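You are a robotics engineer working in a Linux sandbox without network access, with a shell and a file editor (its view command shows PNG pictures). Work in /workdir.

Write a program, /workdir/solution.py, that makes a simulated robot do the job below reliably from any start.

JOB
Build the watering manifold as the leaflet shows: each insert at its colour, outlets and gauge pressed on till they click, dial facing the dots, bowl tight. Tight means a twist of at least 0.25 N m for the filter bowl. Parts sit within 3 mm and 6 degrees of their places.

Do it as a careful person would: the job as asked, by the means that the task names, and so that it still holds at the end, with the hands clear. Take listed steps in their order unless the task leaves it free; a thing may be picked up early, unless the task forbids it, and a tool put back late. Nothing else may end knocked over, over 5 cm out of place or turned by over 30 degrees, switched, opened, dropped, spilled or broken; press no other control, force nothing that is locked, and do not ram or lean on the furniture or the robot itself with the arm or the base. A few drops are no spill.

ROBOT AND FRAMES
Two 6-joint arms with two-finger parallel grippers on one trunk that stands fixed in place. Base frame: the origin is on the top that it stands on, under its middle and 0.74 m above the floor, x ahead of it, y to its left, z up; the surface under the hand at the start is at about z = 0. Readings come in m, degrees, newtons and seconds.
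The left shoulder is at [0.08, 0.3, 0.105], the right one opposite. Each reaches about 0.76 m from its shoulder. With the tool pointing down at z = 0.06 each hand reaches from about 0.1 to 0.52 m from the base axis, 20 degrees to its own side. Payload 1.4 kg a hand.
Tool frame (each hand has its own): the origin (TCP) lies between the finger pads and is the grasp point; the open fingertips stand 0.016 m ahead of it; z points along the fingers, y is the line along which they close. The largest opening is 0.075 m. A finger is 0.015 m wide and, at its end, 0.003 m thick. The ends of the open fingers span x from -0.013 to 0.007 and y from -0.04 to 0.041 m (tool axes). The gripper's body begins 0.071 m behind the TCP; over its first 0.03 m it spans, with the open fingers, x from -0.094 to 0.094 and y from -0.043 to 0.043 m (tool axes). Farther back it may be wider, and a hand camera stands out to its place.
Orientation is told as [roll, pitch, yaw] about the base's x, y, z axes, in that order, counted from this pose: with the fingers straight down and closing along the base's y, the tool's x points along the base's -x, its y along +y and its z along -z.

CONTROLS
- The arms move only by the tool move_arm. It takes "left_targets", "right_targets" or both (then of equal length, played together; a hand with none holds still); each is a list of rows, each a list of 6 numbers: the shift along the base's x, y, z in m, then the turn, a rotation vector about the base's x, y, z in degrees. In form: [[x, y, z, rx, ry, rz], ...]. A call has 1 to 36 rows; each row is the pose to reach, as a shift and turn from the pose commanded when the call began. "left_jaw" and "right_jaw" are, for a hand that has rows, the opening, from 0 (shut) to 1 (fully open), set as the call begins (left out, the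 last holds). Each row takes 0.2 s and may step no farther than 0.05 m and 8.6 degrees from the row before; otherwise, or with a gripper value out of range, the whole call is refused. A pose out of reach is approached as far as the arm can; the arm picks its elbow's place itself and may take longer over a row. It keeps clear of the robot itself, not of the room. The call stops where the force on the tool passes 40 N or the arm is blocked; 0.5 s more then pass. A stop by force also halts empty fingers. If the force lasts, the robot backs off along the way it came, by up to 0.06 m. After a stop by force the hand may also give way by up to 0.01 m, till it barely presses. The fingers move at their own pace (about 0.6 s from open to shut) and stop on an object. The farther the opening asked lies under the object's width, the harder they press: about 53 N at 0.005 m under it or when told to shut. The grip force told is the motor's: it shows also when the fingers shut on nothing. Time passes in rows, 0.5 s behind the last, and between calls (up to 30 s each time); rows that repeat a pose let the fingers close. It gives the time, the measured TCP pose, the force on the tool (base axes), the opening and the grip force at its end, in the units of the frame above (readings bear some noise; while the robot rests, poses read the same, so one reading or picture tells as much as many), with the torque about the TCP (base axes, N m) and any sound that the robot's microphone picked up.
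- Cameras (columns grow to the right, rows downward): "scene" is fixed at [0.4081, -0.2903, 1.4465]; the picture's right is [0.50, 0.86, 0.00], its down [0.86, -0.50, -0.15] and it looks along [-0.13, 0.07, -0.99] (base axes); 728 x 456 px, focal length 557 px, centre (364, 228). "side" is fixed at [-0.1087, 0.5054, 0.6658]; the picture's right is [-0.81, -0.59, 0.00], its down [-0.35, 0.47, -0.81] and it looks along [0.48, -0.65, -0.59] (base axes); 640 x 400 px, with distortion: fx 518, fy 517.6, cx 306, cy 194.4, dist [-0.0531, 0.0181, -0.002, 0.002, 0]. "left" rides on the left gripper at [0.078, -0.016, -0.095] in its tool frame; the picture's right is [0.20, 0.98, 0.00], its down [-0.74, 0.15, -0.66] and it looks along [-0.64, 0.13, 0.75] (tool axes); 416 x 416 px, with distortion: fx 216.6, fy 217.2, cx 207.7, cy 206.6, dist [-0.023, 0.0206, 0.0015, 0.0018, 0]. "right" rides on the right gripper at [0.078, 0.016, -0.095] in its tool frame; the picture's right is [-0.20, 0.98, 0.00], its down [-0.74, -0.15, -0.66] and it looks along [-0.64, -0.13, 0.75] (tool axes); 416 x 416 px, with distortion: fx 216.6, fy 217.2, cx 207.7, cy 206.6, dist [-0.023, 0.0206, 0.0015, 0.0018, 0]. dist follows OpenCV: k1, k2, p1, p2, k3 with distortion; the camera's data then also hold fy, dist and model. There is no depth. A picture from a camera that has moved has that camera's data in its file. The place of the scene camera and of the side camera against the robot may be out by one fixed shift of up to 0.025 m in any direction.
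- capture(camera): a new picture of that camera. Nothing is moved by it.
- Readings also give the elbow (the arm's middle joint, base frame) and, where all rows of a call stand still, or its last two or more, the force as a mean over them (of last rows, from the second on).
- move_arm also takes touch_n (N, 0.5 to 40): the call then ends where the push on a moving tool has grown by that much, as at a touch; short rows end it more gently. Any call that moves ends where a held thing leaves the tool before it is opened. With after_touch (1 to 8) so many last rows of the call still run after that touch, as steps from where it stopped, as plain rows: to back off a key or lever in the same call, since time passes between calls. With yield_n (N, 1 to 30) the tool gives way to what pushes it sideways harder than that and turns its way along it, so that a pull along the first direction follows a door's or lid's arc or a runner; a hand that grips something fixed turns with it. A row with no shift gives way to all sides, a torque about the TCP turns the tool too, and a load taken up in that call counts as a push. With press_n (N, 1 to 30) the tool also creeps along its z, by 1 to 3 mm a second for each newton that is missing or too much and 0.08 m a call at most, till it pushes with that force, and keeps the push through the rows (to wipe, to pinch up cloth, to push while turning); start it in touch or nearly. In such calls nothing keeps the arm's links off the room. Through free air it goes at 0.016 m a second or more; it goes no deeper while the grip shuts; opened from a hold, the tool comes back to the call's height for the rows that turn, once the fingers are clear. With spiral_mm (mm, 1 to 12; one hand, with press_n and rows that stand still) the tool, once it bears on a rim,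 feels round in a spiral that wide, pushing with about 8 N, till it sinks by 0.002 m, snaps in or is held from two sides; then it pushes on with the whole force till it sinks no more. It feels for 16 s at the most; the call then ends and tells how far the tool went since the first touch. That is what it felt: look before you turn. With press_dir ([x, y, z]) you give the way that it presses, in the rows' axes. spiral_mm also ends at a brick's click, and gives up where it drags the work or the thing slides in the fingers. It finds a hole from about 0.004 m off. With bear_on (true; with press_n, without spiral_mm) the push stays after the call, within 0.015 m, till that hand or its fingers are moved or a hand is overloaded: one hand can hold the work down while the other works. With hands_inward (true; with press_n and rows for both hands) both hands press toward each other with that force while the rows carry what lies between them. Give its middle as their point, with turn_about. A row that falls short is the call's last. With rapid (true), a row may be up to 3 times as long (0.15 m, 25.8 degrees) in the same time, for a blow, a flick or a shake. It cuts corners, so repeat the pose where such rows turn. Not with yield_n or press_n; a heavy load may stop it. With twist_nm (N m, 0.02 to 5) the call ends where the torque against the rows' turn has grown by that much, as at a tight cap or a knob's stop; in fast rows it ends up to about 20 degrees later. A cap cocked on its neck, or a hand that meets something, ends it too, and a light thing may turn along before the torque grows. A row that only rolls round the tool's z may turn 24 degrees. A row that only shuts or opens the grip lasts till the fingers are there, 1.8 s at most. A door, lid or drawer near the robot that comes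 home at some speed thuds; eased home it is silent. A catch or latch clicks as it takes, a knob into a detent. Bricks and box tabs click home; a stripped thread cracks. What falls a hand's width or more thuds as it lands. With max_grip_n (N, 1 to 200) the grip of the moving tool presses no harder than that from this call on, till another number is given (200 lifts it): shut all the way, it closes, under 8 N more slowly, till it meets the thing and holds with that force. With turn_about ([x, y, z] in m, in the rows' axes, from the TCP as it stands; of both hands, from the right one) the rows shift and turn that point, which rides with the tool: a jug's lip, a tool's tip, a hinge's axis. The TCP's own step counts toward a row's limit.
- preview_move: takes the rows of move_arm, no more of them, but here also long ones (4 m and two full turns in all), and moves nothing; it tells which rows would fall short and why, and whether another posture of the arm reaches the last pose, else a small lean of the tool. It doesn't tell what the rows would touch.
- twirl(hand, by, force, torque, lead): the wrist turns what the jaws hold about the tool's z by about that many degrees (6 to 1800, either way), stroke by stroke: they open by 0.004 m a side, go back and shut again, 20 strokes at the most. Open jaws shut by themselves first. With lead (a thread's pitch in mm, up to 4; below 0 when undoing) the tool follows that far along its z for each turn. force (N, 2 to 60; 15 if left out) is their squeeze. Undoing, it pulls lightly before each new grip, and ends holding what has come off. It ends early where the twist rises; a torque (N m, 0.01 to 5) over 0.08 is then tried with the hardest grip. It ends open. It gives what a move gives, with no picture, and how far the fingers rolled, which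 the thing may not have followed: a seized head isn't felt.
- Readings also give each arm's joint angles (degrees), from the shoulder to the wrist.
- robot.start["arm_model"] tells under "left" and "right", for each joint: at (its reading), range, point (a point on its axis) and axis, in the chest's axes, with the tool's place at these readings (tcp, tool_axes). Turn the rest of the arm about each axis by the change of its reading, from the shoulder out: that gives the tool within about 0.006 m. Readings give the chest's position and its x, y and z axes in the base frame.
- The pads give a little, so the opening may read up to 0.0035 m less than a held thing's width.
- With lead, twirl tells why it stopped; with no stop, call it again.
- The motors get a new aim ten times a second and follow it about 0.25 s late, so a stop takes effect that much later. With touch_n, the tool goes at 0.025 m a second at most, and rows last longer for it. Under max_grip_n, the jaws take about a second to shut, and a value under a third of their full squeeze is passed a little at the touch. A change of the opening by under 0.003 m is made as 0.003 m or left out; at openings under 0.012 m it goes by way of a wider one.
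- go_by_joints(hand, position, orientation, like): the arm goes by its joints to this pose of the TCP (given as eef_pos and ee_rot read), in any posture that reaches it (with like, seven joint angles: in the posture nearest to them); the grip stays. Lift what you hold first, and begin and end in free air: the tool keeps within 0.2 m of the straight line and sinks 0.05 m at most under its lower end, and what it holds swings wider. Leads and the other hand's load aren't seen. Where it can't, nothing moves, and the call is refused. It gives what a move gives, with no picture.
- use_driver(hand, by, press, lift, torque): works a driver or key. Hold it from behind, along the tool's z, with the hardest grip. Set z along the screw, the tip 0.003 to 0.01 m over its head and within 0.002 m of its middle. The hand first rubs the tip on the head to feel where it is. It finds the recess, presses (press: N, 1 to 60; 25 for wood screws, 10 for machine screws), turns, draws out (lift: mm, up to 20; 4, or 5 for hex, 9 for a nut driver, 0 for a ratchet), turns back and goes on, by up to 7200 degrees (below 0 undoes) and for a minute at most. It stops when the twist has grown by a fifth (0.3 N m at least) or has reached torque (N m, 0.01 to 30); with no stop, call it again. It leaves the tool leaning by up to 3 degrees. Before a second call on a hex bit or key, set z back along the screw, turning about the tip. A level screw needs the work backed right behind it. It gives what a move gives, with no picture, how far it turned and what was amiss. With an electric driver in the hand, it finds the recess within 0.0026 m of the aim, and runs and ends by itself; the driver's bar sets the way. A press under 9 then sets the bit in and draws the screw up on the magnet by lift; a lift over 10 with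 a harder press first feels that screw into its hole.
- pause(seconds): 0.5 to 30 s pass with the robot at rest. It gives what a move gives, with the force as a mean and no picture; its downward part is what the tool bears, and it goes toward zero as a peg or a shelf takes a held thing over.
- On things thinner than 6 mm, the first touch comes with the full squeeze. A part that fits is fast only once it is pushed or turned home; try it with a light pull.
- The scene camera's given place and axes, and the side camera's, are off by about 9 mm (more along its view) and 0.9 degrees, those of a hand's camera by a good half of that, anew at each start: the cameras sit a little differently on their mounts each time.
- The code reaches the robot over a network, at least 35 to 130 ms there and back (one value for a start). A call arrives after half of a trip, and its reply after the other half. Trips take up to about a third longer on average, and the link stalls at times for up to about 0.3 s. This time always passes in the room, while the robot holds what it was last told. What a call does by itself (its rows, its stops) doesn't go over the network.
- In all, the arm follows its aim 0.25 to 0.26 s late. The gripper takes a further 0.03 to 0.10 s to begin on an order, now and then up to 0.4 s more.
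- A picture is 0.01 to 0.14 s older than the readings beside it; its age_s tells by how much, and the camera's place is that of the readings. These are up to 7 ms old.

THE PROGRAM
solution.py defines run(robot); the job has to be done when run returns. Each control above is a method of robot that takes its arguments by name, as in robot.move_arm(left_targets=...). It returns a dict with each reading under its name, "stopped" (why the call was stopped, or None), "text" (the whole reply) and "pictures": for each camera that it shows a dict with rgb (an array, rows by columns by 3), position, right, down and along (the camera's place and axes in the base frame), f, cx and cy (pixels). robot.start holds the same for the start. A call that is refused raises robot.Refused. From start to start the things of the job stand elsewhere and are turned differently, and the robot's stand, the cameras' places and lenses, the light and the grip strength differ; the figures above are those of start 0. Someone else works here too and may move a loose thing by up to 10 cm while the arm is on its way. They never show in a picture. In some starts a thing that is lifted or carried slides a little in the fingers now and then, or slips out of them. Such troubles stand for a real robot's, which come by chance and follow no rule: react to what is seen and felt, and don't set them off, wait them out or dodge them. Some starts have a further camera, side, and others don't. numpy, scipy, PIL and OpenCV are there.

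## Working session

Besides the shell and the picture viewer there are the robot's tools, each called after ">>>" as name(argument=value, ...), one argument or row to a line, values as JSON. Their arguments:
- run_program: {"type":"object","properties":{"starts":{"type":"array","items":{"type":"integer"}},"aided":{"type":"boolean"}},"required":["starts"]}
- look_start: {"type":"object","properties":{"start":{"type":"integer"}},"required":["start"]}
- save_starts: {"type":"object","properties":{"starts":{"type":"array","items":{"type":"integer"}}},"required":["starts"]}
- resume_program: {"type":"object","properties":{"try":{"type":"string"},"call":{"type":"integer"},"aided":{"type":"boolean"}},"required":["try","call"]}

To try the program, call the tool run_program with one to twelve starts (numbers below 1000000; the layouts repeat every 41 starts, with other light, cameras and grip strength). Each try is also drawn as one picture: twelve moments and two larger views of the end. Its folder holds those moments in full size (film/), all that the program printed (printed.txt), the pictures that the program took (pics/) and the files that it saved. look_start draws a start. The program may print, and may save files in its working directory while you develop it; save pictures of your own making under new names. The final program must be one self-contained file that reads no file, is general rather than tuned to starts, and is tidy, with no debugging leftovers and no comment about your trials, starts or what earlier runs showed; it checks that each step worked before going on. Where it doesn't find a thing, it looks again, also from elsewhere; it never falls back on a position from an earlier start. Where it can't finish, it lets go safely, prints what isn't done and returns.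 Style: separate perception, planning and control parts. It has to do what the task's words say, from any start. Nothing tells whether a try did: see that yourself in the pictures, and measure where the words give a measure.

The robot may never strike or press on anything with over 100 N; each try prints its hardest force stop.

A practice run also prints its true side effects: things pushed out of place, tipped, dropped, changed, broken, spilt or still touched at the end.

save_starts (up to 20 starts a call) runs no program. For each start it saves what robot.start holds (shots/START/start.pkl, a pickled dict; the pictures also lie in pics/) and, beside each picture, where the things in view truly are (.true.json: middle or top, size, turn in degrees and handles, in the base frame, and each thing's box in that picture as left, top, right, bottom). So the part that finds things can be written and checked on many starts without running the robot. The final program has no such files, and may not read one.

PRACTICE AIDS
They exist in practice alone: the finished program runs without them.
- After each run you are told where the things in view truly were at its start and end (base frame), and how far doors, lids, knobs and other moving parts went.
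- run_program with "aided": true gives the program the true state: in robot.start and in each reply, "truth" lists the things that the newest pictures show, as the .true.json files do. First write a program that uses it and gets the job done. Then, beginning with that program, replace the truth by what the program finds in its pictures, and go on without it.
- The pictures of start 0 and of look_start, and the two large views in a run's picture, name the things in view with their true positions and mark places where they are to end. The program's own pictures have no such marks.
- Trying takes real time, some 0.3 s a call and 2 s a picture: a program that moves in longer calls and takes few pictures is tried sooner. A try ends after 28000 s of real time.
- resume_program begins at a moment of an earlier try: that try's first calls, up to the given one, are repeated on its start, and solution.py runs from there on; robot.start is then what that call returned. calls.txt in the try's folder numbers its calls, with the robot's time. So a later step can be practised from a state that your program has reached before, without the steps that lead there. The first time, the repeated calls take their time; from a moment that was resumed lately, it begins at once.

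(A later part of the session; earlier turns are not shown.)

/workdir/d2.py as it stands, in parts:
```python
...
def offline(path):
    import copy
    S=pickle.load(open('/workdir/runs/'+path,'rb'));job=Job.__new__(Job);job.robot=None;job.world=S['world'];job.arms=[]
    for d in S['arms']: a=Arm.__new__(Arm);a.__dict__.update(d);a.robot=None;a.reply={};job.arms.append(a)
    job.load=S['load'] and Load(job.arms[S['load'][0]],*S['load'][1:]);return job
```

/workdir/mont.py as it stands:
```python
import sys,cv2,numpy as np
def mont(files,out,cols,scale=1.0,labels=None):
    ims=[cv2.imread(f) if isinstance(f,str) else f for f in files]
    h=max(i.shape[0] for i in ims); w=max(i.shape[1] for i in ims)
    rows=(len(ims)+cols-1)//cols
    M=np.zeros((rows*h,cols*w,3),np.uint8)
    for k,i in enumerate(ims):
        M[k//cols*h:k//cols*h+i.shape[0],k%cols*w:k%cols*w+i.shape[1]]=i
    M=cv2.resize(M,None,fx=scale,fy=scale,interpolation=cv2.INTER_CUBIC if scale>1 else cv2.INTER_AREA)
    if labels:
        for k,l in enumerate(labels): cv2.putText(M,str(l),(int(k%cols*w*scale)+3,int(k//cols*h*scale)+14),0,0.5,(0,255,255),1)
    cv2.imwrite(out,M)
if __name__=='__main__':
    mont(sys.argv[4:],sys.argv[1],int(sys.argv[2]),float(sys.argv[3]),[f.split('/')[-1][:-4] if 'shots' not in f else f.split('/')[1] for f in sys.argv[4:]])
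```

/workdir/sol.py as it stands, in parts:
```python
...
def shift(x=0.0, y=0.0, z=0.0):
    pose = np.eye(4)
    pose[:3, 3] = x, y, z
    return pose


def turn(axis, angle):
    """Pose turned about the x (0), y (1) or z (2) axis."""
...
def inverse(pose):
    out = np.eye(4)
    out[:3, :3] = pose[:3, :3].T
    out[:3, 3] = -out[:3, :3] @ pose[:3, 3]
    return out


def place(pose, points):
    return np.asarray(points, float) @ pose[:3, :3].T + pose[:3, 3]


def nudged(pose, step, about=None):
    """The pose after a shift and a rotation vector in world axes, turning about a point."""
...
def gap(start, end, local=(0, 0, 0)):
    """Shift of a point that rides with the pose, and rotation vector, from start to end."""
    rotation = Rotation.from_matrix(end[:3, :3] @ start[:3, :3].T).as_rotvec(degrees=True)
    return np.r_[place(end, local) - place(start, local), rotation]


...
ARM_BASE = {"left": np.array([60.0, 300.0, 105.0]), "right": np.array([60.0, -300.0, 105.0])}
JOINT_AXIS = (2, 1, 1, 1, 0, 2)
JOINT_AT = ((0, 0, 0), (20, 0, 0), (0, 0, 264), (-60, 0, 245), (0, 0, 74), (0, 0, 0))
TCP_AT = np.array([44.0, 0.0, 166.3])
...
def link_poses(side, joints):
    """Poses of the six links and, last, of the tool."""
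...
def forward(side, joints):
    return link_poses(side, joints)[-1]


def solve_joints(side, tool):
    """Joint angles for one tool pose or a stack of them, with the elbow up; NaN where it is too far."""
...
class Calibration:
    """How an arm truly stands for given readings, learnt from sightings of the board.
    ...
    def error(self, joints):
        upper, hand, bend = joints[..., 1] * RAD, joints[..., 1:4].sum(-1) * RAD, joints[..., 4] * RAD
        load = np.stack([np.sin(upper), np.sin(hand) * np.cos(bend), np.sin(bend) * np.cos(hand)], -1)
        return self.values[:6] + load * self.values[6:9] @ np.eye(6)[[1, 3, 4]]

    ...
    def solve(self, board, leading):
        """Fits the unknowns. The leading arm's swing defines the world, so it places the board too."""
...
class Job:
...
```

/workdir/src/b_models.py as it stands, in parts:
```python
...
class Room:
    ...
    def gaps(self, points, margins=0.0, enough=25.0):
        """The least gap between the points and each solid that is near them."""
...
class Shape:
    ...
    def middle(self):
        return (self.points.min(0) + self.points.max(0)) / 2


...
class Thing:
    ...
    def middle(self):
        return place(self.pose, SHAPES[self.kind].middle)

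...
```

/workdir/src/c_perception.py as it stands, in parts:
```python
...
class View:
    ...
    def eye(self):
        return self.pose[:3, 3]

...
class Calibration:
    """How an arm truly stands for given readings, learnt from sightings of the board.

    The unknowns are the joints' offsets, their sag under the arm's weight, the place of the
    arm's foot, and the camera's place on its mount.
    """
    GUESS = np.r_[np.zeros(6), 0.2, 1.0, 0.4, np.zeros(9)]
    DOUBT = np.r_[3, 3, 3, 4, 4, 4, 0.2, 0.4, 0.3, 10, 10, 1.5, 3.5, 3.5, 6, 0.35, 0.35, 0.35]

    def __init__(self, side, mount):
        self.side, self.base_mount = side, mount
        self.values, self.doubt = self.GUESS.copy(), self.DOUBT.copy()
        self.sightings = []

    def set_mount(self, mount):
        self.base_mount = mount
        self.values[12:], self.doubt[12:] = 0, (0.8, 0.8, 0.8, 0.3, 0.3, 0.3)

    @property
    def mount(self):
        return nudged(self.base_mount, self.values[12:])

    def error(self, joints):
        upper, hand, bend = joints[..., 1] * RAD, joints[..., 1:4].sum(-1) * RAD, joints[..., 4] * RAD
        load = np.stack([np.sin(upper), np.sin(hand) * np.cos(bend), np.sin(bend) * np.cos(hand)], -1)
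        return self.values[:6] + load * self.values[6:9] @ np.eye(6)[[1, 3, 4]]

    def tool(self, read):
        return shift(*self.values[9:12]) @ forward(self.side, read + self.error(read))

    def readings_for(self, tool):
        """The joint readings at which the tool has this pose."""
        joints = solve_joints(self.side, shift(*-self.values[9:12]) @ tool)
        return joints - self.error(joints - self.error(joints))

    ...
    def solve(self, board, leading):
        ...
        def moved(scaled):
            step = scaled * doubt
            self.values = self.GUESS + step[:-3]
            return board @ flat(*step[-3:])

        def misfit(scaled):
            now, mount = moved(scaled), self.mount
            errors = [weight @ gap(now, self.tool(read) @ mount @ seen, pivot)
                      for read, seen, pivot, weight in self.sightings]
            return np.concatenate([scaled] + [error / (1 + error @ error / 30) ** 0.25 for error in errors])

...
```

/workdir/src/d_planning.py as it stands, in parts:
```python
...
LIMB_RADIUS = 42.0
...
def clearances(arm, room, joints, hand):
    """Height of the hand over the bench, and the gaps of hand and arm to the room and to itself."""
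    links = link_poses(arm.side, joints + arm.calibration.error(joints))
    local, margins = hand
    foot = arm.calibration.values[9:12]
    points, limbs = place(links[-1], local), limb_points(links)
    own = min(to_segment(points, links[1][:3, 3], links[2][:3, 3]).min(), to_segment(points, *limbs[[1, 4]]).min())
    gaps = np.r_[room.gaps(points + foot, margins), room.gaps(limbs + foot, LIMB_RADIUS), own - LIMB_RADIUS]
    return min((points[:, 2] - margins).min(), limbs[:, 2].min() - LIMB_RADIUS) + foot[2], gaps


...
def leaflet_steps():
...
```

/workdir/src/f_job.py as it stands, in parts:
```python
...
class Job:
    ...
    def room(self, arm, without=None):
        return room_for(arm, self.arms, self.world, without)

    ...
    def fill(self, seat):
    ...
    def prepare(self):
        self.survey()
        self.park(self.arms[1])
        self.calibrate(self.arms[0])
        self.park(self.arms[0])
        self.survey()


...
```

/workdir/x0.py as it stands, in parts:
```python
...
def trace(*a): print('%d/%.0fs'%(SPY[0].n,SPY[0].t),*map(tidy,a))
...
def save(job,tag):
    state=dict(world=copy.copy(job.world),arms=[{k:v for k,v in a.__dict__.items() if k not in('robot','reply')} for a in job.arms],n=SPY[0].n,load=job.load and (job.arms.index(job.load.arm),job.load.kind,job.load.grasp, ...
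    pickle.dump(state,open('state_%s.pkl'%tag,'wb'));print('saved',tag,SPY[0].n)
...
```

```bash
cd /workdir; cat src/f_job.py; cat build.py x0.py d2.py m.py x3.py x7.py
```

```text
# ======================================================================================
# The job
# ======================================================================================

GRIP_FORCE = {"screen": 15, "bowl": 30}
CLICKING = ("outlet", "gauge")
THREAD_PITCH, BOWL_TORQUE = 3.0, 0.5


@dataclass
class Load:
    """A part in a hand, with the hold that it had when it was last known for sure."""
    arm: Arm
    kind: str
    grasp: Grasp
    anchor: np.ndarray

    @property
    def part(self):
        return Thing(self.kind, self.arm.tool @ self.grasp.hold)

    @property
    def is_gripped(self):
        return -3.5 < self.arm.opening - self.grasp.width < 4


class Job:
    def __init__(self, robot):
        self.robot = robot
        self.arms = [Arm(robot, "right"), Arm(robot, "left")]
        self.arms[1].reluctance = 2.5
        self.world = None
        self.load = None
        self.begun = None           # the part that is on its way to the seat, while it is put down
        self.astray = False         # whether a part has gone to a place that isn't known

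    # ----- Getting about. -----

    def room(self, arm, without=None):
        return room_for(arm, self.arms, self.world, without)

    def hand(self, arm):
        """Points of the hand and of what it holds, with wide margins while the arm isn't calibrated."""
        opening = round(arm.opening)
        points, margins = hand_points(arm.side, opening, opening)
        if self.load is not None and self.load.arm is arm:
            held = place(self.load.grasp.hold, SHAPES[self.load.kind].points[::4])
            points, margins = np.vstack([points, held]), np.r_[margins, np.ones(len(held))]
        return points, margins + (30 if len(arm.calibration.sightings) < 4 else 0)

    def travel(self, arm, goal):
        """Takes the arm to a posture, once the other one is out of the way."""
        for other in self.arms:
            if other is not arm and length(other.joints - other.waiting) > 5:
                self.park(other)
        path = plan_route(arm, self.room(arm), goal, self.hand(arm))
        if path is None:
            raise Setback("there is no free way")
        arm.follow([path[0], *path[:-1], *path[-2:]])

    def park(self, arm, swings=None):
        for swing in swings or ((-55, -20, 20) if arm.side == "right" else (20, 0, -20)):
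            path = plan_route(arm, self.room(arm), folded(swing), self.hand(arm))
            if path is not None:
                arm.follow(path)
                arm.waiting = arm.joints
                return
        raise Setback(f"the {arm.side} arm can't be drawn back")

    # ----- Seeing. -----

    def hide_robot(self, view, arms):
        hide_robot(view, {arm.side: arm.joints + arm.calibration.error(arm.joints) for arm in arms}, 20)

    def survey(self):
        """Takes in the scene camera's picture, with the board as its landmark."""
        picture = self.robot.capture(camera="scene")["pictures"]["scene"]
        view = View(picture, told_camera(picture))
        seen = find_board(view).pose
        if self.world is None:
            self.world = World(flat(*seen[:2, 3], heading(seen[:, 0])))
        view.pose = self.world.board @ inverse(seen) @ view.pose
        self.hide_robot(view, self.arms)
        view.picture = picture  #DBG
        self.world.survey(view)
        self.astray = False
        shot(view, self.world.things, "survey")  #DBG

    def calibrate(self, arm):
        """Learns how the arm truly stands, from several views of the board."""
        calibration, leading = arm.calibration, arm is self.arms[0]
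        for _ in range(3):
            for posture in calibration_views(arm, self.room(arm), self.world.board, self.hand(arm)):
                self.travel(arm, posture)
                view, board = arm.look(), self.world.board
                pivot = view.on_plane([view.centre - (0, 60)], 30)[0]
                doubt = np.interp(len(calibration.sightings), (0, 1, 4), (70, 25, 10))
                fit = sight_board(view, board, pivot, doubt)
                trace("calibrate", posture.round(), fit and (fit.support, fit.share, gap(board, fit.pose, place(inverse(board), pivot))))  #DBG
                if fit is not None:
                    calibration.add(arm.joints, view, fit, place(inverse(board), pivot))
                    self.world.move(calibration.solve(board, leading) @ inverse(board))
            if len(calibration.sightings) >= 6:
                return
        raise Setback(f"the {arm.side} hand's camera doesn't find the board")

    def look_at(self, arm, point, **options):
        """A close picture of the point."""
        if not arm.calibration.sightings:
            self.calibrate(arm)
        for posture in itertools.islice(viewpoints(arm, self.room(arm), point, self.hand(arm), **options), 1):
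            self.travel(arm, posture)
            view = arm.look()
            self.hide_robot(view, [other for other in self.arms if other is not arm])
            return view
        raise Setback("there is no place to look from")

    def choose(self, seat):
        """The loose part for the seat that is easiest to bring there, and the arm for it."""
        for swings in (None, (35, 0)):
            if self.astray or not self.world.loose(seat.kind):
                self.park(self.arms[0], swings)
                self.park(self.arms[1])
                self.survey()
        parts = self.world.loose(seat.kind)
        options = []
        for part in [self.begun] if self.begun in parts else parts:
            transfer = plan_part(part, seat, self.arms, self.world)
            nearest = min(self.arms, key=lambda arm: length(part.middle - ARM_BASE[arm.side]))
            options.append((transfer.cost, part, transfer.arm) if transfer else (np.inf, part, nearest))
        if not options:
            raise Setback("it isn't seen anywhere")
        return min(options, key=lambda option: option[0])[1:]

    def inspect(self, arm, part):
        """Looks at a part and its neighbours from near by."""
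        view = self.look_at(arm, part.middle, slant=35 * (part.kind == "bowl" and not 45 < lean(part.pose) < 135))
        known = list(self.world.things)
        self.world.observe(view, part.middle, 170)
        shot(view, self.world.things, "inspect_" + part.kind)  #DBG
        seen = [thing for thing in self.world.loose(part.kind) if thing not in known]
        self.world.forget(part)
        if not seen:
            self.astray = True
            raise Setback("it isn't where it was seen")
        return min(seen, key=lambda thing: length(thing.middle - part.middle))

    def check_load(self):
        """Measures how the part sits in the hand; gives the picture."""
        load = self.load
        arm, view = load.arm, load.arm.look()
        if not load.is_gripped:
            raise Setback("it has slipped")
        open_mask, view.open = view.open, np.ones_like(view.open)
        fit = sight_load(view, load.kind, arm.tool, load.anchor)
        hold = inverse(arm.tool) @ fit.pose
        slide = gap(load.anchor, hold, SHAPES[load.kind].middle)
        trace("load", slide, fit.support, fit.share, arm.opening)  #DBG
        shot(view, [Thing(load.kind, fit.pose)], "load")  #DBG
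        if fit.share > 0.35:
            load.grasp.hold = hold
            if length(slide * (1, 1, 1, 0.5, 0.5, 0.5)) > 4:
                load.anchor = hold
        view.open = open_mask
        view.hide(load.part.points, 3)
        return view

    def sight_seat(self, view, seat, board):
        """The board as a picture near the seat shows it."""
        for thing in self.world.things:
            if thing.mounted:
                for piece in thing.shape.pieces:
                    view.hide(place(thing.pose, piece.points), 2)
        fit = sight_board(view, board, place(board, (seat.x, 0, 50)), 2.5)
        trace("sight", fit and (fit.support, fit.share, gap(board, fit.pose, (seat.x, 0, 50))))  #DBG
        return fit.pose if fit else board

    def verify(self, arm, seat, part):
        """Measures where a part that was let go sits on the board. True if it is home."""
        view = arm.look()
        outline = view.open.copy()
        view.hide(part.points, 3)
        board = self.sight_seat(view, seat, self.world.board)
        view.open, part.sunk = outline, seat.kind in (*COLOURS, "gauge", "screen")
        starts = [np.r_[0, 0, z, 0, 0, 0] for z in (-4, 4, 8, 12)]
        fit = refit(view, part.shape, seat.pose(board), spread((0.5, 0.5, 6), (2, 2, 10)), starts)
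        miss = gap(seat.pose(np.eye(4)), inverse(board) @ fit.pose)
        trace("verify", seat.name, miss, fit.support, fit.share, truth_near(fit.pose))  #DBG
        shot(view, [Thing(part.kind, fit.pose, part.sunk)], "verify")  #DBG
        part.pose = self.world.board @ inverse(board) @ fit.pose
        if fit.share < 0.35:
            self.world.forget(part)
            self.astray = True
            raise Setback("it isn't seen in its place")
        return abs(miss[2]) < 2.5

    # ----- Handling. -----

    def pick(self, part, transfer):
        """Closes the hand on a part."""
        arm, grasp = transfer.arm, transfer.grasp
        if not arm.calibration.sightings:
            self.calibrate(arm)
        arm.grip(grasp.opening + 20)
        self.travel(arm, arm.joints_for(shift(z=25) @ transfer.pick))
        view = arm.look()
        starts = [np.r_[x, y, 0, 0, 0, 0] for x in (-5, 0, 5) for y in (-5, 0, 5)]
        fit = refit(view, part.shape, part.pose, spread((3, 3, 1.2), (0.7, 0.7, 4)), starts)
        trace("pregrasp", gap(part.pose, fit.pose, part.shape.middle), fit.support, fit.share)  #DBG
        shot(view, [Thing(part.kind, fit.pose, part.sunk)], "pregrasp")  #DBG
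        if fit.share < 0.35 or fit.support < 20:
            raise Setback("it isn't where it was seen")
        goal = fit.pose @ inverse(part.pose) @ transfer.pick
        part.pose = fit.pose
        arm.line(shift(z=16) @ goal, jaw=grasp.opening)
        arm.settle(shift(z=16) @ goal, 1.2, (0, 0, 10), 3)
        arm.line(goal, 8)
        arm.settle(goal, 1.0, (0, 0, 10), 3)
        miss = gap(goal, arm.tool)  #DBG
        hold = between_fingers(inverse(arm.tool) @ goal @ grasp.hold, grasp.hold)
        arm.grip(0, GRIP_FORCE.get(part.kind, 200))
        trace("gripped", arm.opening, miss, arm.force)  #DBG
        load = Load(arm, part.kind, Grasp(hold, grasp.width, grasp.opening), hold)
        if not load.is_gripped:
            arm.grip(grasp.opening)
            raise Setback("the fingers didn't get hold of it")
        self.world.forget(part)
        self.load = load

    def release(self):
        """Opens the hand and lifts it off the part, which is given back."""
        arm, part = self.load.arm, self.load.part
        arm.grip(self.load.grasp.opening)
        self.load, self.begun = None, part
        self.world.things.append(part)
        arm.line(shift(z=25) @ arm.tool)
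        return part

    def set_down(self, pose):
        """Lowers the part to the pose and lets go."""
        self.check_load()
        arm, hold = self.load.arm, self.load.grasp.hold
        point = place(hold, SHAPES[self.load.kind].middle)
        arm.line(shift(z=6) @ pose @ inverse(hold))
        arm.settle(shift(z=6) @ pose @ inverse(hold), 1.2, point, 2)
        arm.line(shift(z=-1.5) @ pose @ inverse(hold), 3)
        trace("set down", gap(pose, self.load.part.pose), arm.force)  #DBG
        self.release().pose = pose

    def over_seat(self, seat, board, spin, height):
        """The tool's pose for the part at this height. A peg comes to its hole along the camera's line of
        sight, since a picture tells well what is in line, but not so well how far off it is."""
        hold = self.load.grasp.hold
        tool = seat.pose(board, height) @ turn(2, spin) @ inverse(hold)
        if seat.kind in (*COLOURS, "gauge", "screen"):
            sight = tool[:3, :3] @ (hold - self.load.arm.calibration.mount)[:3, 3]
            slope = sight[:2] / max(-sight[2], length(sight[:2]))
            tool[:2, 3] -= slope * np.clip(height - seat.clear, -1.5, 4)
        return tool

    def enter(self, seat, spin):
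        """Brings the part over its seat by eye and lowers it in. Gives the board as the hand sees it."""
        arm, board = self.load.arm, self.world.board
        for rise, tries in ((8, 0), (3, 4), (3, 4)):
            board = self.sight_seat(self.check_load(), seat, board)
            goal = self.over_seat(seat, board, spin, seat.clear + rise)
            if length(gap(arm.tool, goal)[:3]) > 3:
                arm.line(goal)
            arm.settle(goal, 0.7, self.load.grasp.hold[:3, 3], tries)
        trace("aligned", gap(goal, arm.tool, self.load.grasp.hold[:3, 3]))  #DBG
        heights = [*np.arange(seat.clear + 1, seat.entered - 1, -2.0), seat.entered - 1]
        arm.follow([arm.joints_for(self.over_seat(seat, board, spin, height)) for height in heights])
        trace("lowered", self.off_seat(seat, board), arm.force)  #DBG
        return board

    def off_seat(self, seat, board):
        """How far the foot of the part in the hand is from home, along the board's axes."""
        return place(inverse(seat.pose(board)), self.load.part.pose[:3, 3])

    def press_home(self, seat, board):
        """Pushes harder step by step, till the part is home or has plainly missed. True if it went home."""
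        arm = self.load.arm
        foot, clicks, home = self.load.grasp.hold[:3, 3], arm.clicks, False
        for force in (5, 10, 16, 22, 28, 34):
            arm.push(force, foot)
            miss = self.off_seat(seat, board)
            trace("push", force, miss, lean(self.load.part.pose), arm.force)  #DBG
            home = arm.clicks > clicks if seat.kind in CLICKING else force > 20 and miss[2] < 2
            if home or length(miss[:2]) > 5 or (force > 15 and miss[2] > seat.clear - seat.home - 2):
                break
        arm.push(0, foot)
        return home

    def screw_down(self, seat, board):
        raise KeyboardInterrupt

    def fasten(self, seat, board):
        """Makes the part in the hand fast in its seat and lets go of it. True if it is home."""
        arm, fast = self.load.arm, True
        if seat.kind == "bowl":
            fast = self.screw_down(seat, board)
        elif seat.kind in (*COLOURS, *CLICKING):
            fast = self.press_home(seat, board)
        if self.load is not None and seat.kind != "ring":
            board = self.sight_seat(self.check_load(), seat, board)
            trace("fastened", fast, self.off_seat(seat, board))  #DBG
            if self.off_seat(seat, board)[2] > min(seat.clear - 3, seat.entered + 4) - seat.home:
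                raise Setback("it doesn't go in")
        part = self.release()
        part.mounted = self.verify(arm, seat, part) and (fast or seat.kind in COLOURS)
        if part.mounted:
            part.pose = seat.pose(self.world.board)
        return part.mounted

    def deliver(self, seat):
        """Takes the part in the hand one transfer further. True once it is fast in its seat."""
        load = self.load
        transfer = plan_part(load.part, seat, self.arms, self.world, (load.arm, load.grasp))
        if transfer is None:
            raise Setback("there is no place for it")
        trace("deliver", transfer.cost, transfer.chain)  #DBG
        pose = transfer.put @ load.grasp.hold
        self.travel(load.arm, load.arm.joints_for(shift(z=transfer.station.rise) @ transfer.put))
        if transfer.station.seat is None:
            self.set_down(pose)
            return False
        return self.fasten(seat, self.enter(seat, heading((inverse(self.world.board) @ pose)[:, 0])))

    def advance(self, seat):
        """Makes one transfer toward filling the seat. True once it is filled."""
        if self.load is None:
            part, arm = self.choose(seat)
            seated = seat.holds(self.world.board, part.pose)
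            if not seated:
                part = self.inspect(arm, part)
            transfer = plan_part(part, seat, self.arms, self.world)
            if transfer is None:
                raise Setback("the hand can't get at it")
            trace("fetch", part.middle, lean(part.pose), transfer.cost, transfer.chain, transfer.grasp.hold[:3, 3], transfer.grasp.opening)  #DBG
            self.pick(part, transfer)
            if seated and transfer.station.seat is not None:
                return self.fasten(seat, self.world.board)
            transfer.arm.line(shift(z=25) @ transfer.arm.tool, 6)
            self.check_load()
        return self.deliver(seat)

    def recover(self):
        """Gets the hands clear after a setback, and finds out whether the part is still held."""
        for arm in self.arms:
            if length(arm.joints - arm.waiting) > 5:
                try:
                    arm.follow([raised(arm, arm.joints, self.hand(arm), min(arm.tool[2, 3] + 15, 150))])
                except Setback:
                    continue
        if self.load is not None and self.load.arm.opening < 2:
            self.load, self.astray = None, True

    def fill(self, seat):
        for _ in range(8):
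            try:
                if self.advance(seat):
                    return True
            except Setback as setback:
                trace("SETBACK", setback)  #DBG
                self.recover()
        return False

    def prepare(self):
        self.survey()
        self.park(self.arms[1])
        self.calibrate(self.arms[0])
        self.park(self.arms[0])
        self.survey()


def run(robot):
    job = Job(robot)
    job.prepare()
    for seat in leaflet_steps():
        job.fill(seat)
import glob,sys,os
def source(final=False):
    s=''.join(open(f).read() for f in sorted(glob.glob('/workdir/src/*.py')))
    if final: s=''.join(l for l in s.splitlines(True) if not l.rstrip().endswith('#DBG'))
    return s.replace('#MAT\n',open('/workdir/materials.txt').read())
HOOKS='''
def trace(*a): pass
def shot(*a): pass
def truth_near(*a): pass
'''
if __name__=='__main__':
    open('/workdir/sol.py','w').write(source()+HOOKS)
    if len(sys.argv)>1:
        open('/workdir/solution.py','w').write(source(True) if sys.argv[1]=='final' else "import sys\nsys.path.insert(0,'/workdir')\nfrom d2 import *\n"+''.join(open('/workdir/'+f).read() for f in sys.argv[1:]))
import sys,pickle,os,time,sol,copy
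np.set_printoptions(precision=1,suppress=True,linewidth=190)
class Spy:
    def __init__(s,r): s.r=r;s.start=r.start;s.Refused=r.Refused;s.log=[];s.n=0;s.t=0;s.truth=r.start.get('truth')
    def __getattr__(s,name):
        f=getattr(s.r,name)
        def g(**kw):
            out=f(**kw);s.n+=1;s.t=out.get('t',s.t)
            s.log.append((name,kw,{k:v for k,v in out.items() if k not in('pictures',)}))
            if out.get('truth'): s.truth=out['truth']
            ex={k:v for k,v in out.items() if not k.startswith(('stopped in','left_','right_','chest','right joints','left joints')) and k not in('text','truth','pictures','t','taken','stops so far') and v is not None}
            if ex: print('    #',s.n,name,ex)
            return out
        return g
PIC=[0];SPY=[None]
def tidy(a):
    if isinstance(a,(tuple,list)): return '('+' '.join(map(tidy,a))+')'
    return '%.3g'%a if isinstance(a,float) else str(a)
def trace(*a): print('%d/%.0fs'%(SPY[0].n,SPY[0].t),*map(tidy,a))
def shot(v,things,tag):
    PIC[0]+=1;name='p%03d_%s'%(PIC[0],tag)
    cv2.imwrite(name+'.jpg',overlay(v,[(t.shape,t.pose) for t in things if v.in_front(t.points).all()],1.5 if v.size[0]<500 else 1.3))
    pickle.dump((v.picture,v.pose,things,SPY[0].truth,SPY[0].n),open(name+'.pkl','wb'))
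def truth_near(pose):
    return [(t['name'].split()[-1],np.array(t['centre'])*1000,t['tilt'],t['yaw']) for t in SPY[0].truth or [] if length(np.array(t['centre'][:2])*1000-pose[:2,3]-(12,-1))<30]
sol.truth_near=truth_near;sol.trace=trace;sol.shot=shot
def save(job,tag):
    state=dict(world=copy.copy(job.world),arms=[{k:v for k,v in a.__dict__.items() if k not in('robot','reply')} for a in job.arms],n=SPY[0].n,load=job.load and (job.arms.index(job.load.arm),job.load.kind,job.load.grasp,job.load.anchor))
    pickle.dump(state,open('state_%s.pkl'%tag,'wb'));print('saved',tag,SPY[0].n)
def restore(robot,path):
    S=pickle.load(open('/workdir/runs/'+path,'rb'));job=Job.__new__(Job);job.begun=None;job.astray=False;job.robot=robot;job.world=S['world'];job.arms=[]
    for d in S['arms']: a=Arm.__new__(Arm);a.clicks=0;a.__dict__.update(d);a.robot=robot;a.reply={};job.arms.append(a)
    job.load=S['load'] and Load(job.arms[S['load'][0]],*S['load'][1:]);SPY[0].n=S['n'];return job
def run(robot):
    sys.stdout=open('out.txt','w',1);robot=SPY[0]=Spy(robot)
    try: main(robot)
    except Exception:
        import traceback;print(traceback.format_exc())
    print('END',robot.n,robot.t,time.process_time());pickle.dump(robot.log,open('calls.pkl','wb'))
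import pickle,json,time,cv2,numpy as np
from sol import *
from mont import mont
np.set_printoptions(precision=2,suppress=True,linewidth=170)
def gam(im,g=.7): return (255*(np.clip(im,0,255)/255.)**g).astype(np.uint8)
def start(k): return pickle.load(open(f'shots/{k}/start.pkl','rb'))
def truth(k): return json.load(open(f'shots/{k}/pics/000_scene.true.json'))['things']
KIND={'barbed outlet':'outlet','filter screen':'screen','seal ring':'ring','filter bowl':'bowl','pressure gauge':'gauge','insert strip':'strip','tool case':'case','ring rest':'rest','coiled garden hose':'hose',**{c+' flow insert':c for c in COLOURS}}
def overlay(view,items,sc=2,box=None,col=(255,0,255)):
    x0,y0,x1,y1=box or (0,0,*view.size)
    src=gam(view.rgb[...,::-1]*(.75+.25*view.open[...,None]))
    im=cv2.warpAffine(src,np.array([[sc,0,-x0*sc+(sc-1)/2],[0,sc,-y0*sc+(sc-1)/2]],float),(int((x1-x0)*sc),int((y1-y0)*sc)),flags=cv2.INTER_CUBIC)
    for shape,pose in items:
        for p in visible_pieces(shape,pose,view.eye):
            u=(view.project(place(pose,p.points))-[x0,y0]+.5)*sc-.5
            h=cv2.convexHull(np.clip(u,-3000,3000).astype(np.float32))[:,0];h=np.vstack([h,h[:1]])
            run=np.r_[0,np.cumsum(length(np.diff(h,axis=0)))];s=np.arange(0,min(run[-1],8000),5)
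            for a,b in zip(np.interp(s,run,h[:,0]),np.interp(s,run,h[:,1])):
                if 0<=a<im.shape[1]-1 and 0<=b<im.shape[0]-1: im[int(round(b)),int(round(a))]=col
    return im
def crop(view,shape,pose,px=240,items=(),minr=14):
    u=view.project(place(pose,shape.points));c=(u.min(0)+u.max(0))/2;r=max((u.max(0)-u.min(0)).max()*.75,minr)
    im=overlay(view,[(shape,pose),*items],px/(2*r),(c[0]-r,c[1]-r,c[0]+r,c[1]+r));return cv2.resize(im,(px,px))
def caps(run,cam=None):
    L=pickle.load(open(f'runs/{run}/log.pkl','rb'))
    return [(t[2],r['pictures'][t[1]]) for t,r in L if t[0]=='cap' and cam in(None,t[1])]
def told(r,side):
    P=shift(*np.array(r[side+'_eef_pos'])*1000);P[:3,:3]=Rotation.from_euler('xyz',r[side+'_ee_rot'],degrees=True).as_matrix();return P@DOWN
def resting(kind,x,y,yaw,how,z=0):
    S=SHAPES[kind]
    if how=='up': return flat(x,y,yaw,z)
    r=np.abs(S.points[:,1]).max()
    return flat(x,y,yaw,r)@turn(1,90)@turn(2,how if not isinstance(how,str) else 0)@shift(z=-S.middle[2])
def plot(x,y,t,sc=60,w=300,h=200,line=False,c=None):
    im=np.full((h,w,3),255,np.uint8);x0,x1=np.min(x),np.max(x)+1e-9
    for k in(-1,0,1):cv2.line(im,(0,int(h/2-k*sc)),(w,int(h/2-k*sc)),(180,180,180))
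    for yy,col in zip(np.atleast_2d(y),[(200,0,0),(0,0,220),(0,150,0)]):
        P=np.c_[10+(w-20)*(np.array(x)-x0)/(x1-x0),h/2-sc*np.array(yy)].astype(np.int32)
        for p in P: cv2.circle(im,tuple(map(int,p)),2,col,-1)
        if line: cv2.polylines(im,[P],False,col)
    cv2.putText(im,t+' %.1f..%.1f'%(x0,x1),(3,12),0,.4,(0,0,0));cv2.rectangle(im,(0,0),(w-1,h-1),(0,0,0));return im
def robot_hide(v,S,margin=5):
    for side in('left','right'):
        q=solve_joints(side,told_tool(S,side));hide_arm(v,side,q,margin)
import glob
def rundir(r): return glob.glob('/workdir/runs/%03d_start%s'%(int(str(r).split(':')[0]),(str(r).split(':')+['*'])[1]))[0]
def loadshot(r,k):
    f=glob.glob(rundir(r)+'/p%03d_*.pkl'%int(k))[0];p,pose,things,tr,n=pickle.load(open(f,'rb'));v=View(p,pose);v.name=f.split('/')[-1][:-4];v.n=n;v.truth=tr;return v,things
def drawn(v,things,sc,box=None):
    im=overlay(v,[],sc,box);x0,y0=box[:2] if box else(0,0);o=im.copy()
    for t in things:
        if not v.in_front(t.points).all(): continue
        for p in visible_pieces(t.shape,t.pose,v.eye):
            u=(v.project(place(t.pose,p.points))-[x0,y0]+.5)*sc-.5
            cv2.polylines(o,[(cv2.convexHull(np.clip(u,-3000,3000).astype(np.float32))*16).astype(np.int32)],True,(255,0,255),1,cv2.LINE_AA,4)
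    return cv2.addWeighted(im,.5,o,.5,0)
def zoom(v,things,px=380,kind=None):
    t=things[0] if len(things)==1 else min([t for t in things if t.kind in PARTS and v.in_front(t.middle)[0]],key=lambda t:length(v.project(t.middle)-v.centre+(0,70))+1000*(t.kind not in v.name))
    u=v.project(t.points);c=(u.min(0)+u.max(0))/2;r=max((u.max(0)-u.min(0)).max()*.85,30)
    return cv2.resize(drawn(v,things,px/(2*r),(c[0]-r,c[1]-r,c[0]+r,c[1]+r)),(px,px))
def offline(path):
    import copy
    S=pickle.load(open('/workdir/runs/'+path,'rb'));job=Job.__new__(Job);job.robot=None;job.world=S['world'];job.arms=[]
    for d in S['arms']: a=Arm.__new__(Arm);a.__dict__.update(d);a.robot=None;a.reply={};job.arms.append(a)
    job.load=S['load'] and Load(job.arms[S['load'][0]],*S['load'][1:]);return job
# m.py run[:start] k k kf ...   (suffix f = full frame)
import sys
from d2 import *
ims=[];names=[];n=len(sys.argv)-2;cols=min(n,4 if n<=12 else 6);px=390 if n<=12 else 260
if n<=2: px=640
for k in sys.argv[2:]:
    v,th=loadshot(sys.argv[1],k.rstrip('f'));ims.append(drawn(v,th,px/v.size[1]) if k[-1]=='f' else zoom(v,th,px));names.append(v.name)
mont(ims,'v/a.png',cols,1,names)
def main(robot):
    job=Job(robot);job.prepare();save(job,'prep')
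    print([(t.kind,t.middle.round().tolist()) for t in job.world.things])
    for i,seat in enumerate(leaflet_steps()):
        if i in(0,2,5,7,10,11,12,13):
            trace('=====',seat.name);ok=job.fill(seat);save(job,str(i))
            if not ok: break
def main(robot):
    job=restore(robot,'012_start1/state_7.pkl');arm=job.arms[0];arm.note(robot.pause(seconds=.5))
    steps=leaflet_steps();job.astray=True
    for i in(10,11,13,12):
        trace('=====',steps[i].name)
        try: ok=job.fill(steps[i])
        except KeyboardInterrupt: pass
        save(job,str(i))
```

```bash
cd /workdir; cat x8.py; tail -n 3 runs/021_start1/out.txt runs/022_start*/out.txt | cut -c1-200; cat t10.py; cat t8.py
```

```text
def main(robot):
    job=Job(robot);job.prepare();save(job,'prep');arm=job.arms[0]
    room=job.room(arm);R=[]
    spots=[s for s in free_spots(job.world,room,30) if 170<length((s-ARM_BASE['right'])[:2])<480]
    spots.sort(key=lambda s:heading(s-ARM_BASE['right']));arm.grip(0)
    for p in spots[:12]:
      for pitch in(0,-35):
        rad=heading(p-ARM_BASE['right']);goal=hand_pose(p,rad,pitch);low=place(goal,[(7,0,16),(-7,0,16)])[:,2].min();goal=shift(z=-low)@goal
        q=arm.joints_for(goal)
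        if joint_margin(q)<3 or clearances(arm,room,q,job.hand(arm))[1].min()<8: continue
        try:
            job.travel(arm,arm.joints_for(shift(z=20)@goal));arm.line(shift(z=10)@goal,4);Z=[]
            for z in np.arange(7,-12,-3):
                arm.line(shift(z=z)@goal,2);h=place(arm.tool,[(7,0,16),(-7,0,16)])[:,2].min();Z.append((h,arm.force[2]))
                if h-z>4: break
            trace(p[:2],pitch,arm.joints.round(),np.array(Z).T.round(1).tolist());R.append((arm.joints,pitch,Z))
            arm.line(shift(z=20)@goal)
        except Setback as e: print(e);job.recover()
    pickle.dump(R,open('touch.pkl','wb'))
==> runs/021_start1/out.txt <==
386/606s lowered [-17.5  -2.7  54.6] [-4.5 -3.2 24.1]
saved 12 386
END 386 605.9 42.468706496

==> runs/022_start1/out.txt <==
    # 113 move_arm {'right hand out of reach, approached as far as the arm can': "row 3 (row 3: the arm would meet the robot's body; short by 0.004 m and 0.0 degrees)"}
the right arm was stopped: out of reach
END 114 169.5 11.396048014

==> runs/022_start22/out.txt <==
113/165s [170.  80.] 0 [74. 41. 74. 65.  1. -2.] ((8 4 2.7 2.6) (0.9 0.4 4.3 6.1))
120/174s [170.  80.] -35 [ 74.  12. 121.  12.   1.  -1.] ((5.7 3 2.4 2.2) (0.9 1 3.2 6.3))
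END 121 174.7 11.227538301

==> runs/022_start7/out.txt <==
91/140s [130. 100.] 0 [80. 42. 69. 65.  2.  5.] ((6 5.6 5.2) (1.4 2.3 3))
98/149s [130. 100.] -35 [ 80.  13. 118.  10.   2.   5.] ((8.5 4.7 4.5 4.3) (1.1 2.3 7 6.9))
END 99 150.3 11.827661152
# planner feasibility on truth-corrected worlds
from d2 import *
import sys
W=pickle.load(open('worlds.pkl','rb'))
class FArm:
    def __init__(s,side):
        s.side=side;s.calibration=Calibration(side,np.eye(4));s.reluctance=0 if side=='right' else 2.5;s.joints=s.waiting=folded(-30 if side=='right' else 0)
    def joints_for(s,T): return s.calibration.readings_for(T)
def one(k):
    w=W[k];arms=[FArm('right'),FArm('left')];out=[];t0=time.time()
    for seat in leaflet_steps():
        parts=w.loose(seat.kind)
        if parts:
            plans=[(plan_part(p,seat,arms,w),p) for p in parts[:1]];tr,p=min(plans,key=lambda x:x[0].cost if x[0] else 999)
            if tr is None or tr.cost>7 or len(tr.chain)>1: out.append('%s:%s'%(seat.kind,'NONE@%s'%p.middle.round() if tr is None else '%.0f '%tr.cost+'>'.join('%s%d%s'%(a,t,'_' if l>45 else '') for a,t,l in tr.chain)))
            w.things.remove(p)
        w.things.append(Thing(seat.kind,seat.pose(w.board),mounted=True))
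    print(k,'%.0fs'%(time.time()-t0),' | '.join(out),flush=True)
if __name__=='__main__':
    from multiprocessing import Pool
    Pool(2).map(one,list(map(int,sys.argv[1:])) or range(41),1)
from d2 import *
import os,sys
def scene_world(k,cam='scene'):
    S=start(k);p=S['pictures'][cam];v=View(p,told_camera(p));b=find_board(v).pose;board=flat(*b[:2,3],heading(b[:,0]));v.pose=board@inverse(b)@v.pose
    hide_robot(v,{s:solve_joints(s,told_tool(S,s)) for s in('left','right')},20)
    w=World(board);w.survey(v);return v,w
def one(k):
        t0=time.time();v,w=scene_world(k);known=w.things;T=[t for t in truth(k) if KIND.get(t['name']) in PARTS];P=[t for t in known if t.kind in PARTS]
        off=np.median([t.middle-np.array(u['centre'])*1000 for t in P for u in T if KIND[u['name']]==t.kind and t.kind!='outlet'],0);off[2]=0;msg='';used=set()
        for u in T:
            c=np.array(u['centre'])*1000+off;m=[t for t in P if t.kind==KIND[u['name']] and length((t.middle-c)[:2])<22]
            if not m: msg+=' -'+KIND[u['name']];continue
            t=m[0];used.add(t)
            if abs(t.middle[2]-c[2])>4 or abs(lean(t.pose)-u['tilt'])>20: msg+=' ~%s(%d/%d)'%(t.kind,lean(t.pose),u['tilt'])
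        for t in P:
            if t not in used: msg+=' FALSE %s'%(t.kind)
        print(k,'%.1fs'%(time.time()-t0),*['no '+x for x in('leaflet','case','hose','strip','holder') if x not in[t.kind for t in known]],msg,flush=True)
        cv2.imwrite(f'v/s{k}.png',overlay(v,[(t.shape,t.pose) for t in known],1.1,col=(255,0,255)));return w
if __name__=='__main__':
    from multiprocessing import Pool
    pickle.dump(Pool(2).map(one,range(41),1),open('worlds.pkl','wb'))
```

```bash
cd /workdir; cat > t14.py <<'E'
# bench-touch residuals with extra unknowns
from d2 import *
import sol
class Cal2(Calibration):
    GUESS=np.r_[Calibration.GUESS,np.zeros(8)]
    @property
    def mount(s): return nudged(s.base_mount,s.values[12:18])
    def tool(s,read):
        v=s.values;q=read+s.error(read)
        pose=shift(*ARM_BASE[s.side])@turn(0,v[18])@turn(1,v[19])
        for k,(axis,at,angle) in enumerate(zip(JOINT_AXIS,JOINT_AT,q)):
            st=turn(axis,angle);st[:3,3]=np.array(at)*(1+(v[18+k]/100 if k in(2,3,4) else 0));pose=pose@st
        return shift(*v[9:12])@pose@shift(*TCP_AT)
for k in(1,7,22):
    job=offline(f'022_start{k}/state_prep.pkl');c=job.arms[0].calibration
    try: R=pickle.load(open(f'runs/022_start{k}/touch.pkl','rb'))
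    except Exception as e: print(e);continue
    def touch(c): return np.array([place(c.tool(q),[(7,0,16),(-7,0,16)])[:,2].min() for q,_,_ in R])
    print(k,'swing',np.array([q[0] for q,_,_ in R]).round());print(' views',np.array([s[0][0] for s in c.sightings]).round())
    print(' base',touch(c).round(1),c.values[:12])
    for name,d in(('tilt',[.4,.4]+[1e-3]*6),('len',[1e-3,1e-3,.5,.5,1]+[1e-3]*3),('both',[.4,.4,.5,.5,1]+[1e-3]*3)):
        c2=Cal2('right',c.base_mount);c2.sightings=c.sightings;c2.doubt=np.r_[c.doubt,d];c2.values=np.r_[c.values,np.zeros(8)]
        c2.solve(job.world.board,True);print(' ',name,touch(c2).round(1),c2.values[18:23])
E
python3 build.py; python3 t14.py
```

```text
1 swing [-75. -75. -68. -68. -43.  43.  54.  71.  71.  76.]
 views [ -3.  43.  71.  17. -47. -62. -16. -28.  37.]
 base [2.6 2.1 1.2 0.5 0.3 0.5 0.7 3.  2.3 1.7] [ 0.   -0.15  0.55  2.69 -0.24  2.3   0.11  0.92  0.4  -0.    0.   -0.24]
  tilt [-0.  -0.6 -0.4 -1.  -0.2  0.5  0.7  2.   1.3  0.9] [ 0.13 -0.59 -0.   -0.    0.  ]
  len [2.7 2.4 1.4 0.9 0.5 0.7 1.  3.  2.6 1.9] [ 0.   -0.    0.01 -0.22  0.18]
  both [-0.  -0.5 -0.4 -0.9 -0.1  0.5  0.7  2.   1.4  0.9] [ 0.13 -0.59 -0.04 -0.08  0.17]
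7 swing [-72. -72. -69. -69. -43.  69.  71.  80.  80.]
 views [ 11.  -3. -21. -58.  27.  70.  56.   6. -40.]
 base [1.2 1.2 1.3 1.  0.2 3.5 2.5 5.2 4.3] [-0.    0.11  0.24  2.44 -1.83 -5.42  0.33  0.76  0.4   0.    0.   -0.25]
  tilt [-0.2 -0.5  0.3 -0.3 -0.2  1.   0.5  1.8  0.7] [-0.1  -0.83  0.   -0.    0.  ]
  len [1.5 2.  1.1 1.5 0.7 3.6 2.8 4.7 4.7] [-0.   -0.    0.04 -0.4   0.08]
  both [-0.1 -0.2  0.1 -0.1 -0.   1.   0.6  1.7  0.9] [-0.1  -0.83  0.05 -0.16  0.2 ]
22 swing [-80. -80. -62. -62. -61. -61. -34.  24.  68.  74.  74.]
 views [ -8.  23.  27.  18. -12. -67. -52.   4.  56.]
 base [ 1.1  0.7  0.4  0.   0.2  0.1 -0.4 -0.3  1.4  2.6  2.2] [-0.   -0.42  0.39  0.14 -1.24  1.31  0.35  0.83  0.52  0.   -0.   -0.21]
  tilt [-0.1 -0.5 -0.1 -0.5 -0.3 -0.4 -0.4  0.   0.2  0.6  0.2] [-0.07 -0.45 -0.   -0.   -0.  ]
  len [ 1.2  1.1  0.4  0.3  0.4  0.4 -0.1 -0.5  1.6  2.5  2.4] [-0.   -0.    0.05 -0.19  0.  ]
  both [-0.  -0.3 -0.1 -0.4 -0.1 -0.2 -0.2 -0.1  0.3  0.6  0.3] [-0.06 -0.45 -0.01 -0.13 -0.01]
```

```bash
cd /workdir; python3 - <<'E'
import re
def sub(f,a,b,n=1):
    s=open(f).read();assert s.count(a)>=1,(f,a);open(f,'w').write(s.replace(a,b) if n==0 else s.replace(a,b,n))
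f='src/c_perception.py'
sub(f,'''    The unknowns are the joints' offsets, their sag under the arm's weight, the place of the
    arm's foot, and the camera's place on its mount.
    """
    GUESS = np.r_[np.zeros(6), 0.2, 1.0, 0.4, np.zeros(9)]
    DOUBT = np.r_[3, 3, 3, 4, 4, 4, 0.2, 0.4, 0.3, 10, 10, 1.5, 3.5, 3.5, 6, 0.35, 0.35, 0.35]

    def __init__(self, side, mount):
        self.side, self.base_mount = side, mount
        self.values, self.doubt = self.GUESS.copy(), self.DOUBT.copy()
        self.sightings = []

    def set_mount(self, mount):
        self.base_mount = mount
        self.values[12:], self.doubt[12:] = 0, (0.8, 0.8, 0.8, 0.3, 0.3, 0.3)

    @property
    def mount(self):
        return nudged(self.base_mount, self.values[12:])
''','''    The unknowns are the joints' offsets, their sag under the arm's weight, the pose of the
    arm's foot, and the camera's pose on its mount.
    """
    GUESS = np.r_[np.zeros(6), 0.2, 1.0, 0.4, 0, 0, 0, 0, -0.6, 0, np.zeros(6)]
    DOUBT = np.r_[3, 3, 3, 4, 4, 4, 0.2, 0.4, 0.3, 10, 10, 1.5, 0.25, 0.35, 0.001, 3.5, 3.5, 6, 0.35, 0.35, 0.35]

    def __init__(self, side, mount):
        self.side, self.base_mount = side, mount
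        self.doubt, self.sightings = self.DOUBT.copy(), []
        self.take(self.GUESS)

    def take(self, values):
        self.values = values
        self.foot = nudged(np.eye(4), values[9:15], ARM_BASE[self.side])
        self.mount = nudged(self.base_mount, values[15:])

    def set_mount(self, mount):
        self.base_mount = self.mount = mount
        self.doubt[15:] = 0.8, 0.8, 0.8, 0.3, 0.3, 0.3
''')
sub(f,"return shift(*self.values[9:12]) @ forward(self.side, read + self.error(read))","return self.foot @ forward(self.side, read + self.error(read))")
sub(f,"solve_joints(self.side, shift(*-self.values[9:12]) @ tool)","solve_joints(self.side, inverse(self.foot) @ tool)")
sub(f,"self.values = self.GUESS + step[:-3]","self.take(self.GUESS + step[:-3])")
sub(f,"""            now, mount = moved(scaled), self.mount
            errors = [weight @ gap(now, self.tool(read) @ mount @ seen, pivot)""","""            now = moved(scaled)
            errors = [weight @ gap(now, self.tool(read) @ self.mount @ seen, pivot)""")
f='src/d_planning.py'
sub(f,"""    links = link_poses(arm.side, joints + arm.calibration.error(joints))
    local, margins = hand
    foot = arm.calibration.values[9:12]
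""","""    links = arm.calibration.foot @ link_poses(arm.side, joints + arm.calibration.error(joints))
    local, margins = hand
""")
sub(f,"room.gaps(points + foot, margins), room.gaps(limbs + foot, LIMB_RADIUS)","room.gaps(points, margins), room.gaps(limbs, LIMB_RADIUS)")
sub(f,"limbs[:, 2].min() - LIMB_RADIUS) + foot[2], gaps","limbs[:, 2].min() - LIMB_RADIUS), gaps")
E
cat > x3.py <<'E'
def main(robot):
    job=Job(robot);job.prepare();save(job,'prep')
    print([(t.kind,t.middle.round().tolist()) for t in job.world.things])
    for i in(0,2,5,7,10,11,13,12):
        seat=leaflet_steps()[i];trace('=====',seat.name)
        try: ok=job.fill(seat)
        except KeyboardInterrupt: pass
        save(job,str(i))
E
python3 build.py x0.py x3.py; python3 t10.py 1 3 4 7 8 9 10 12 22 2>&1 | cut -c1-250
```

```text
1 3s bowl:7 r54>r0 | gauge:8 l54
4 8s outlet:11 r110_>r40 | bowl:10 l54>r0 | gauge:14 r70_>r-58>r-24
3 16s yellow:9 r-110_>r46 | outlet:9 r110_>r40 | outlet:10 r70_>r40 | outlet:10 r90_>r-58 | bowl:10 l-58>r0 | gauge:14 r70_>r-58>r-24
8 1s bowl:7 r54>r0
7 7s blue:9 r-110_>r46 | outlet:9 r-110_>r40 | bowl:7 r54>r0 | gauge:14 r70_>r-58>r-24
9 7s red:9 r-110_>r46 | outlet:9 r-110_>r40 | bowl:11 r90_>r54>r0 | gauge:8 r0>r-24
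10 7s outlet:9 r-110_>r40 | outlet:10 r-110_>r-58 | bowl:13 r-90_>r-50>r0 | gauge:14 r-110_>r-58>r-24
12 8s red:9 r70_>r46 | outlet:9 r-90_>r40 | outlet:7 r-58 | bowl:11 r-110_>r-58>r0 | gauge:13 r-110_>r-58>r-24
22 9s white:NONE@[ 776. -151.    8.] | outlet:10 r54_>r-58 | bowl:7 r54>r0 | gauge:13 r-110_>r-58>r-24
```

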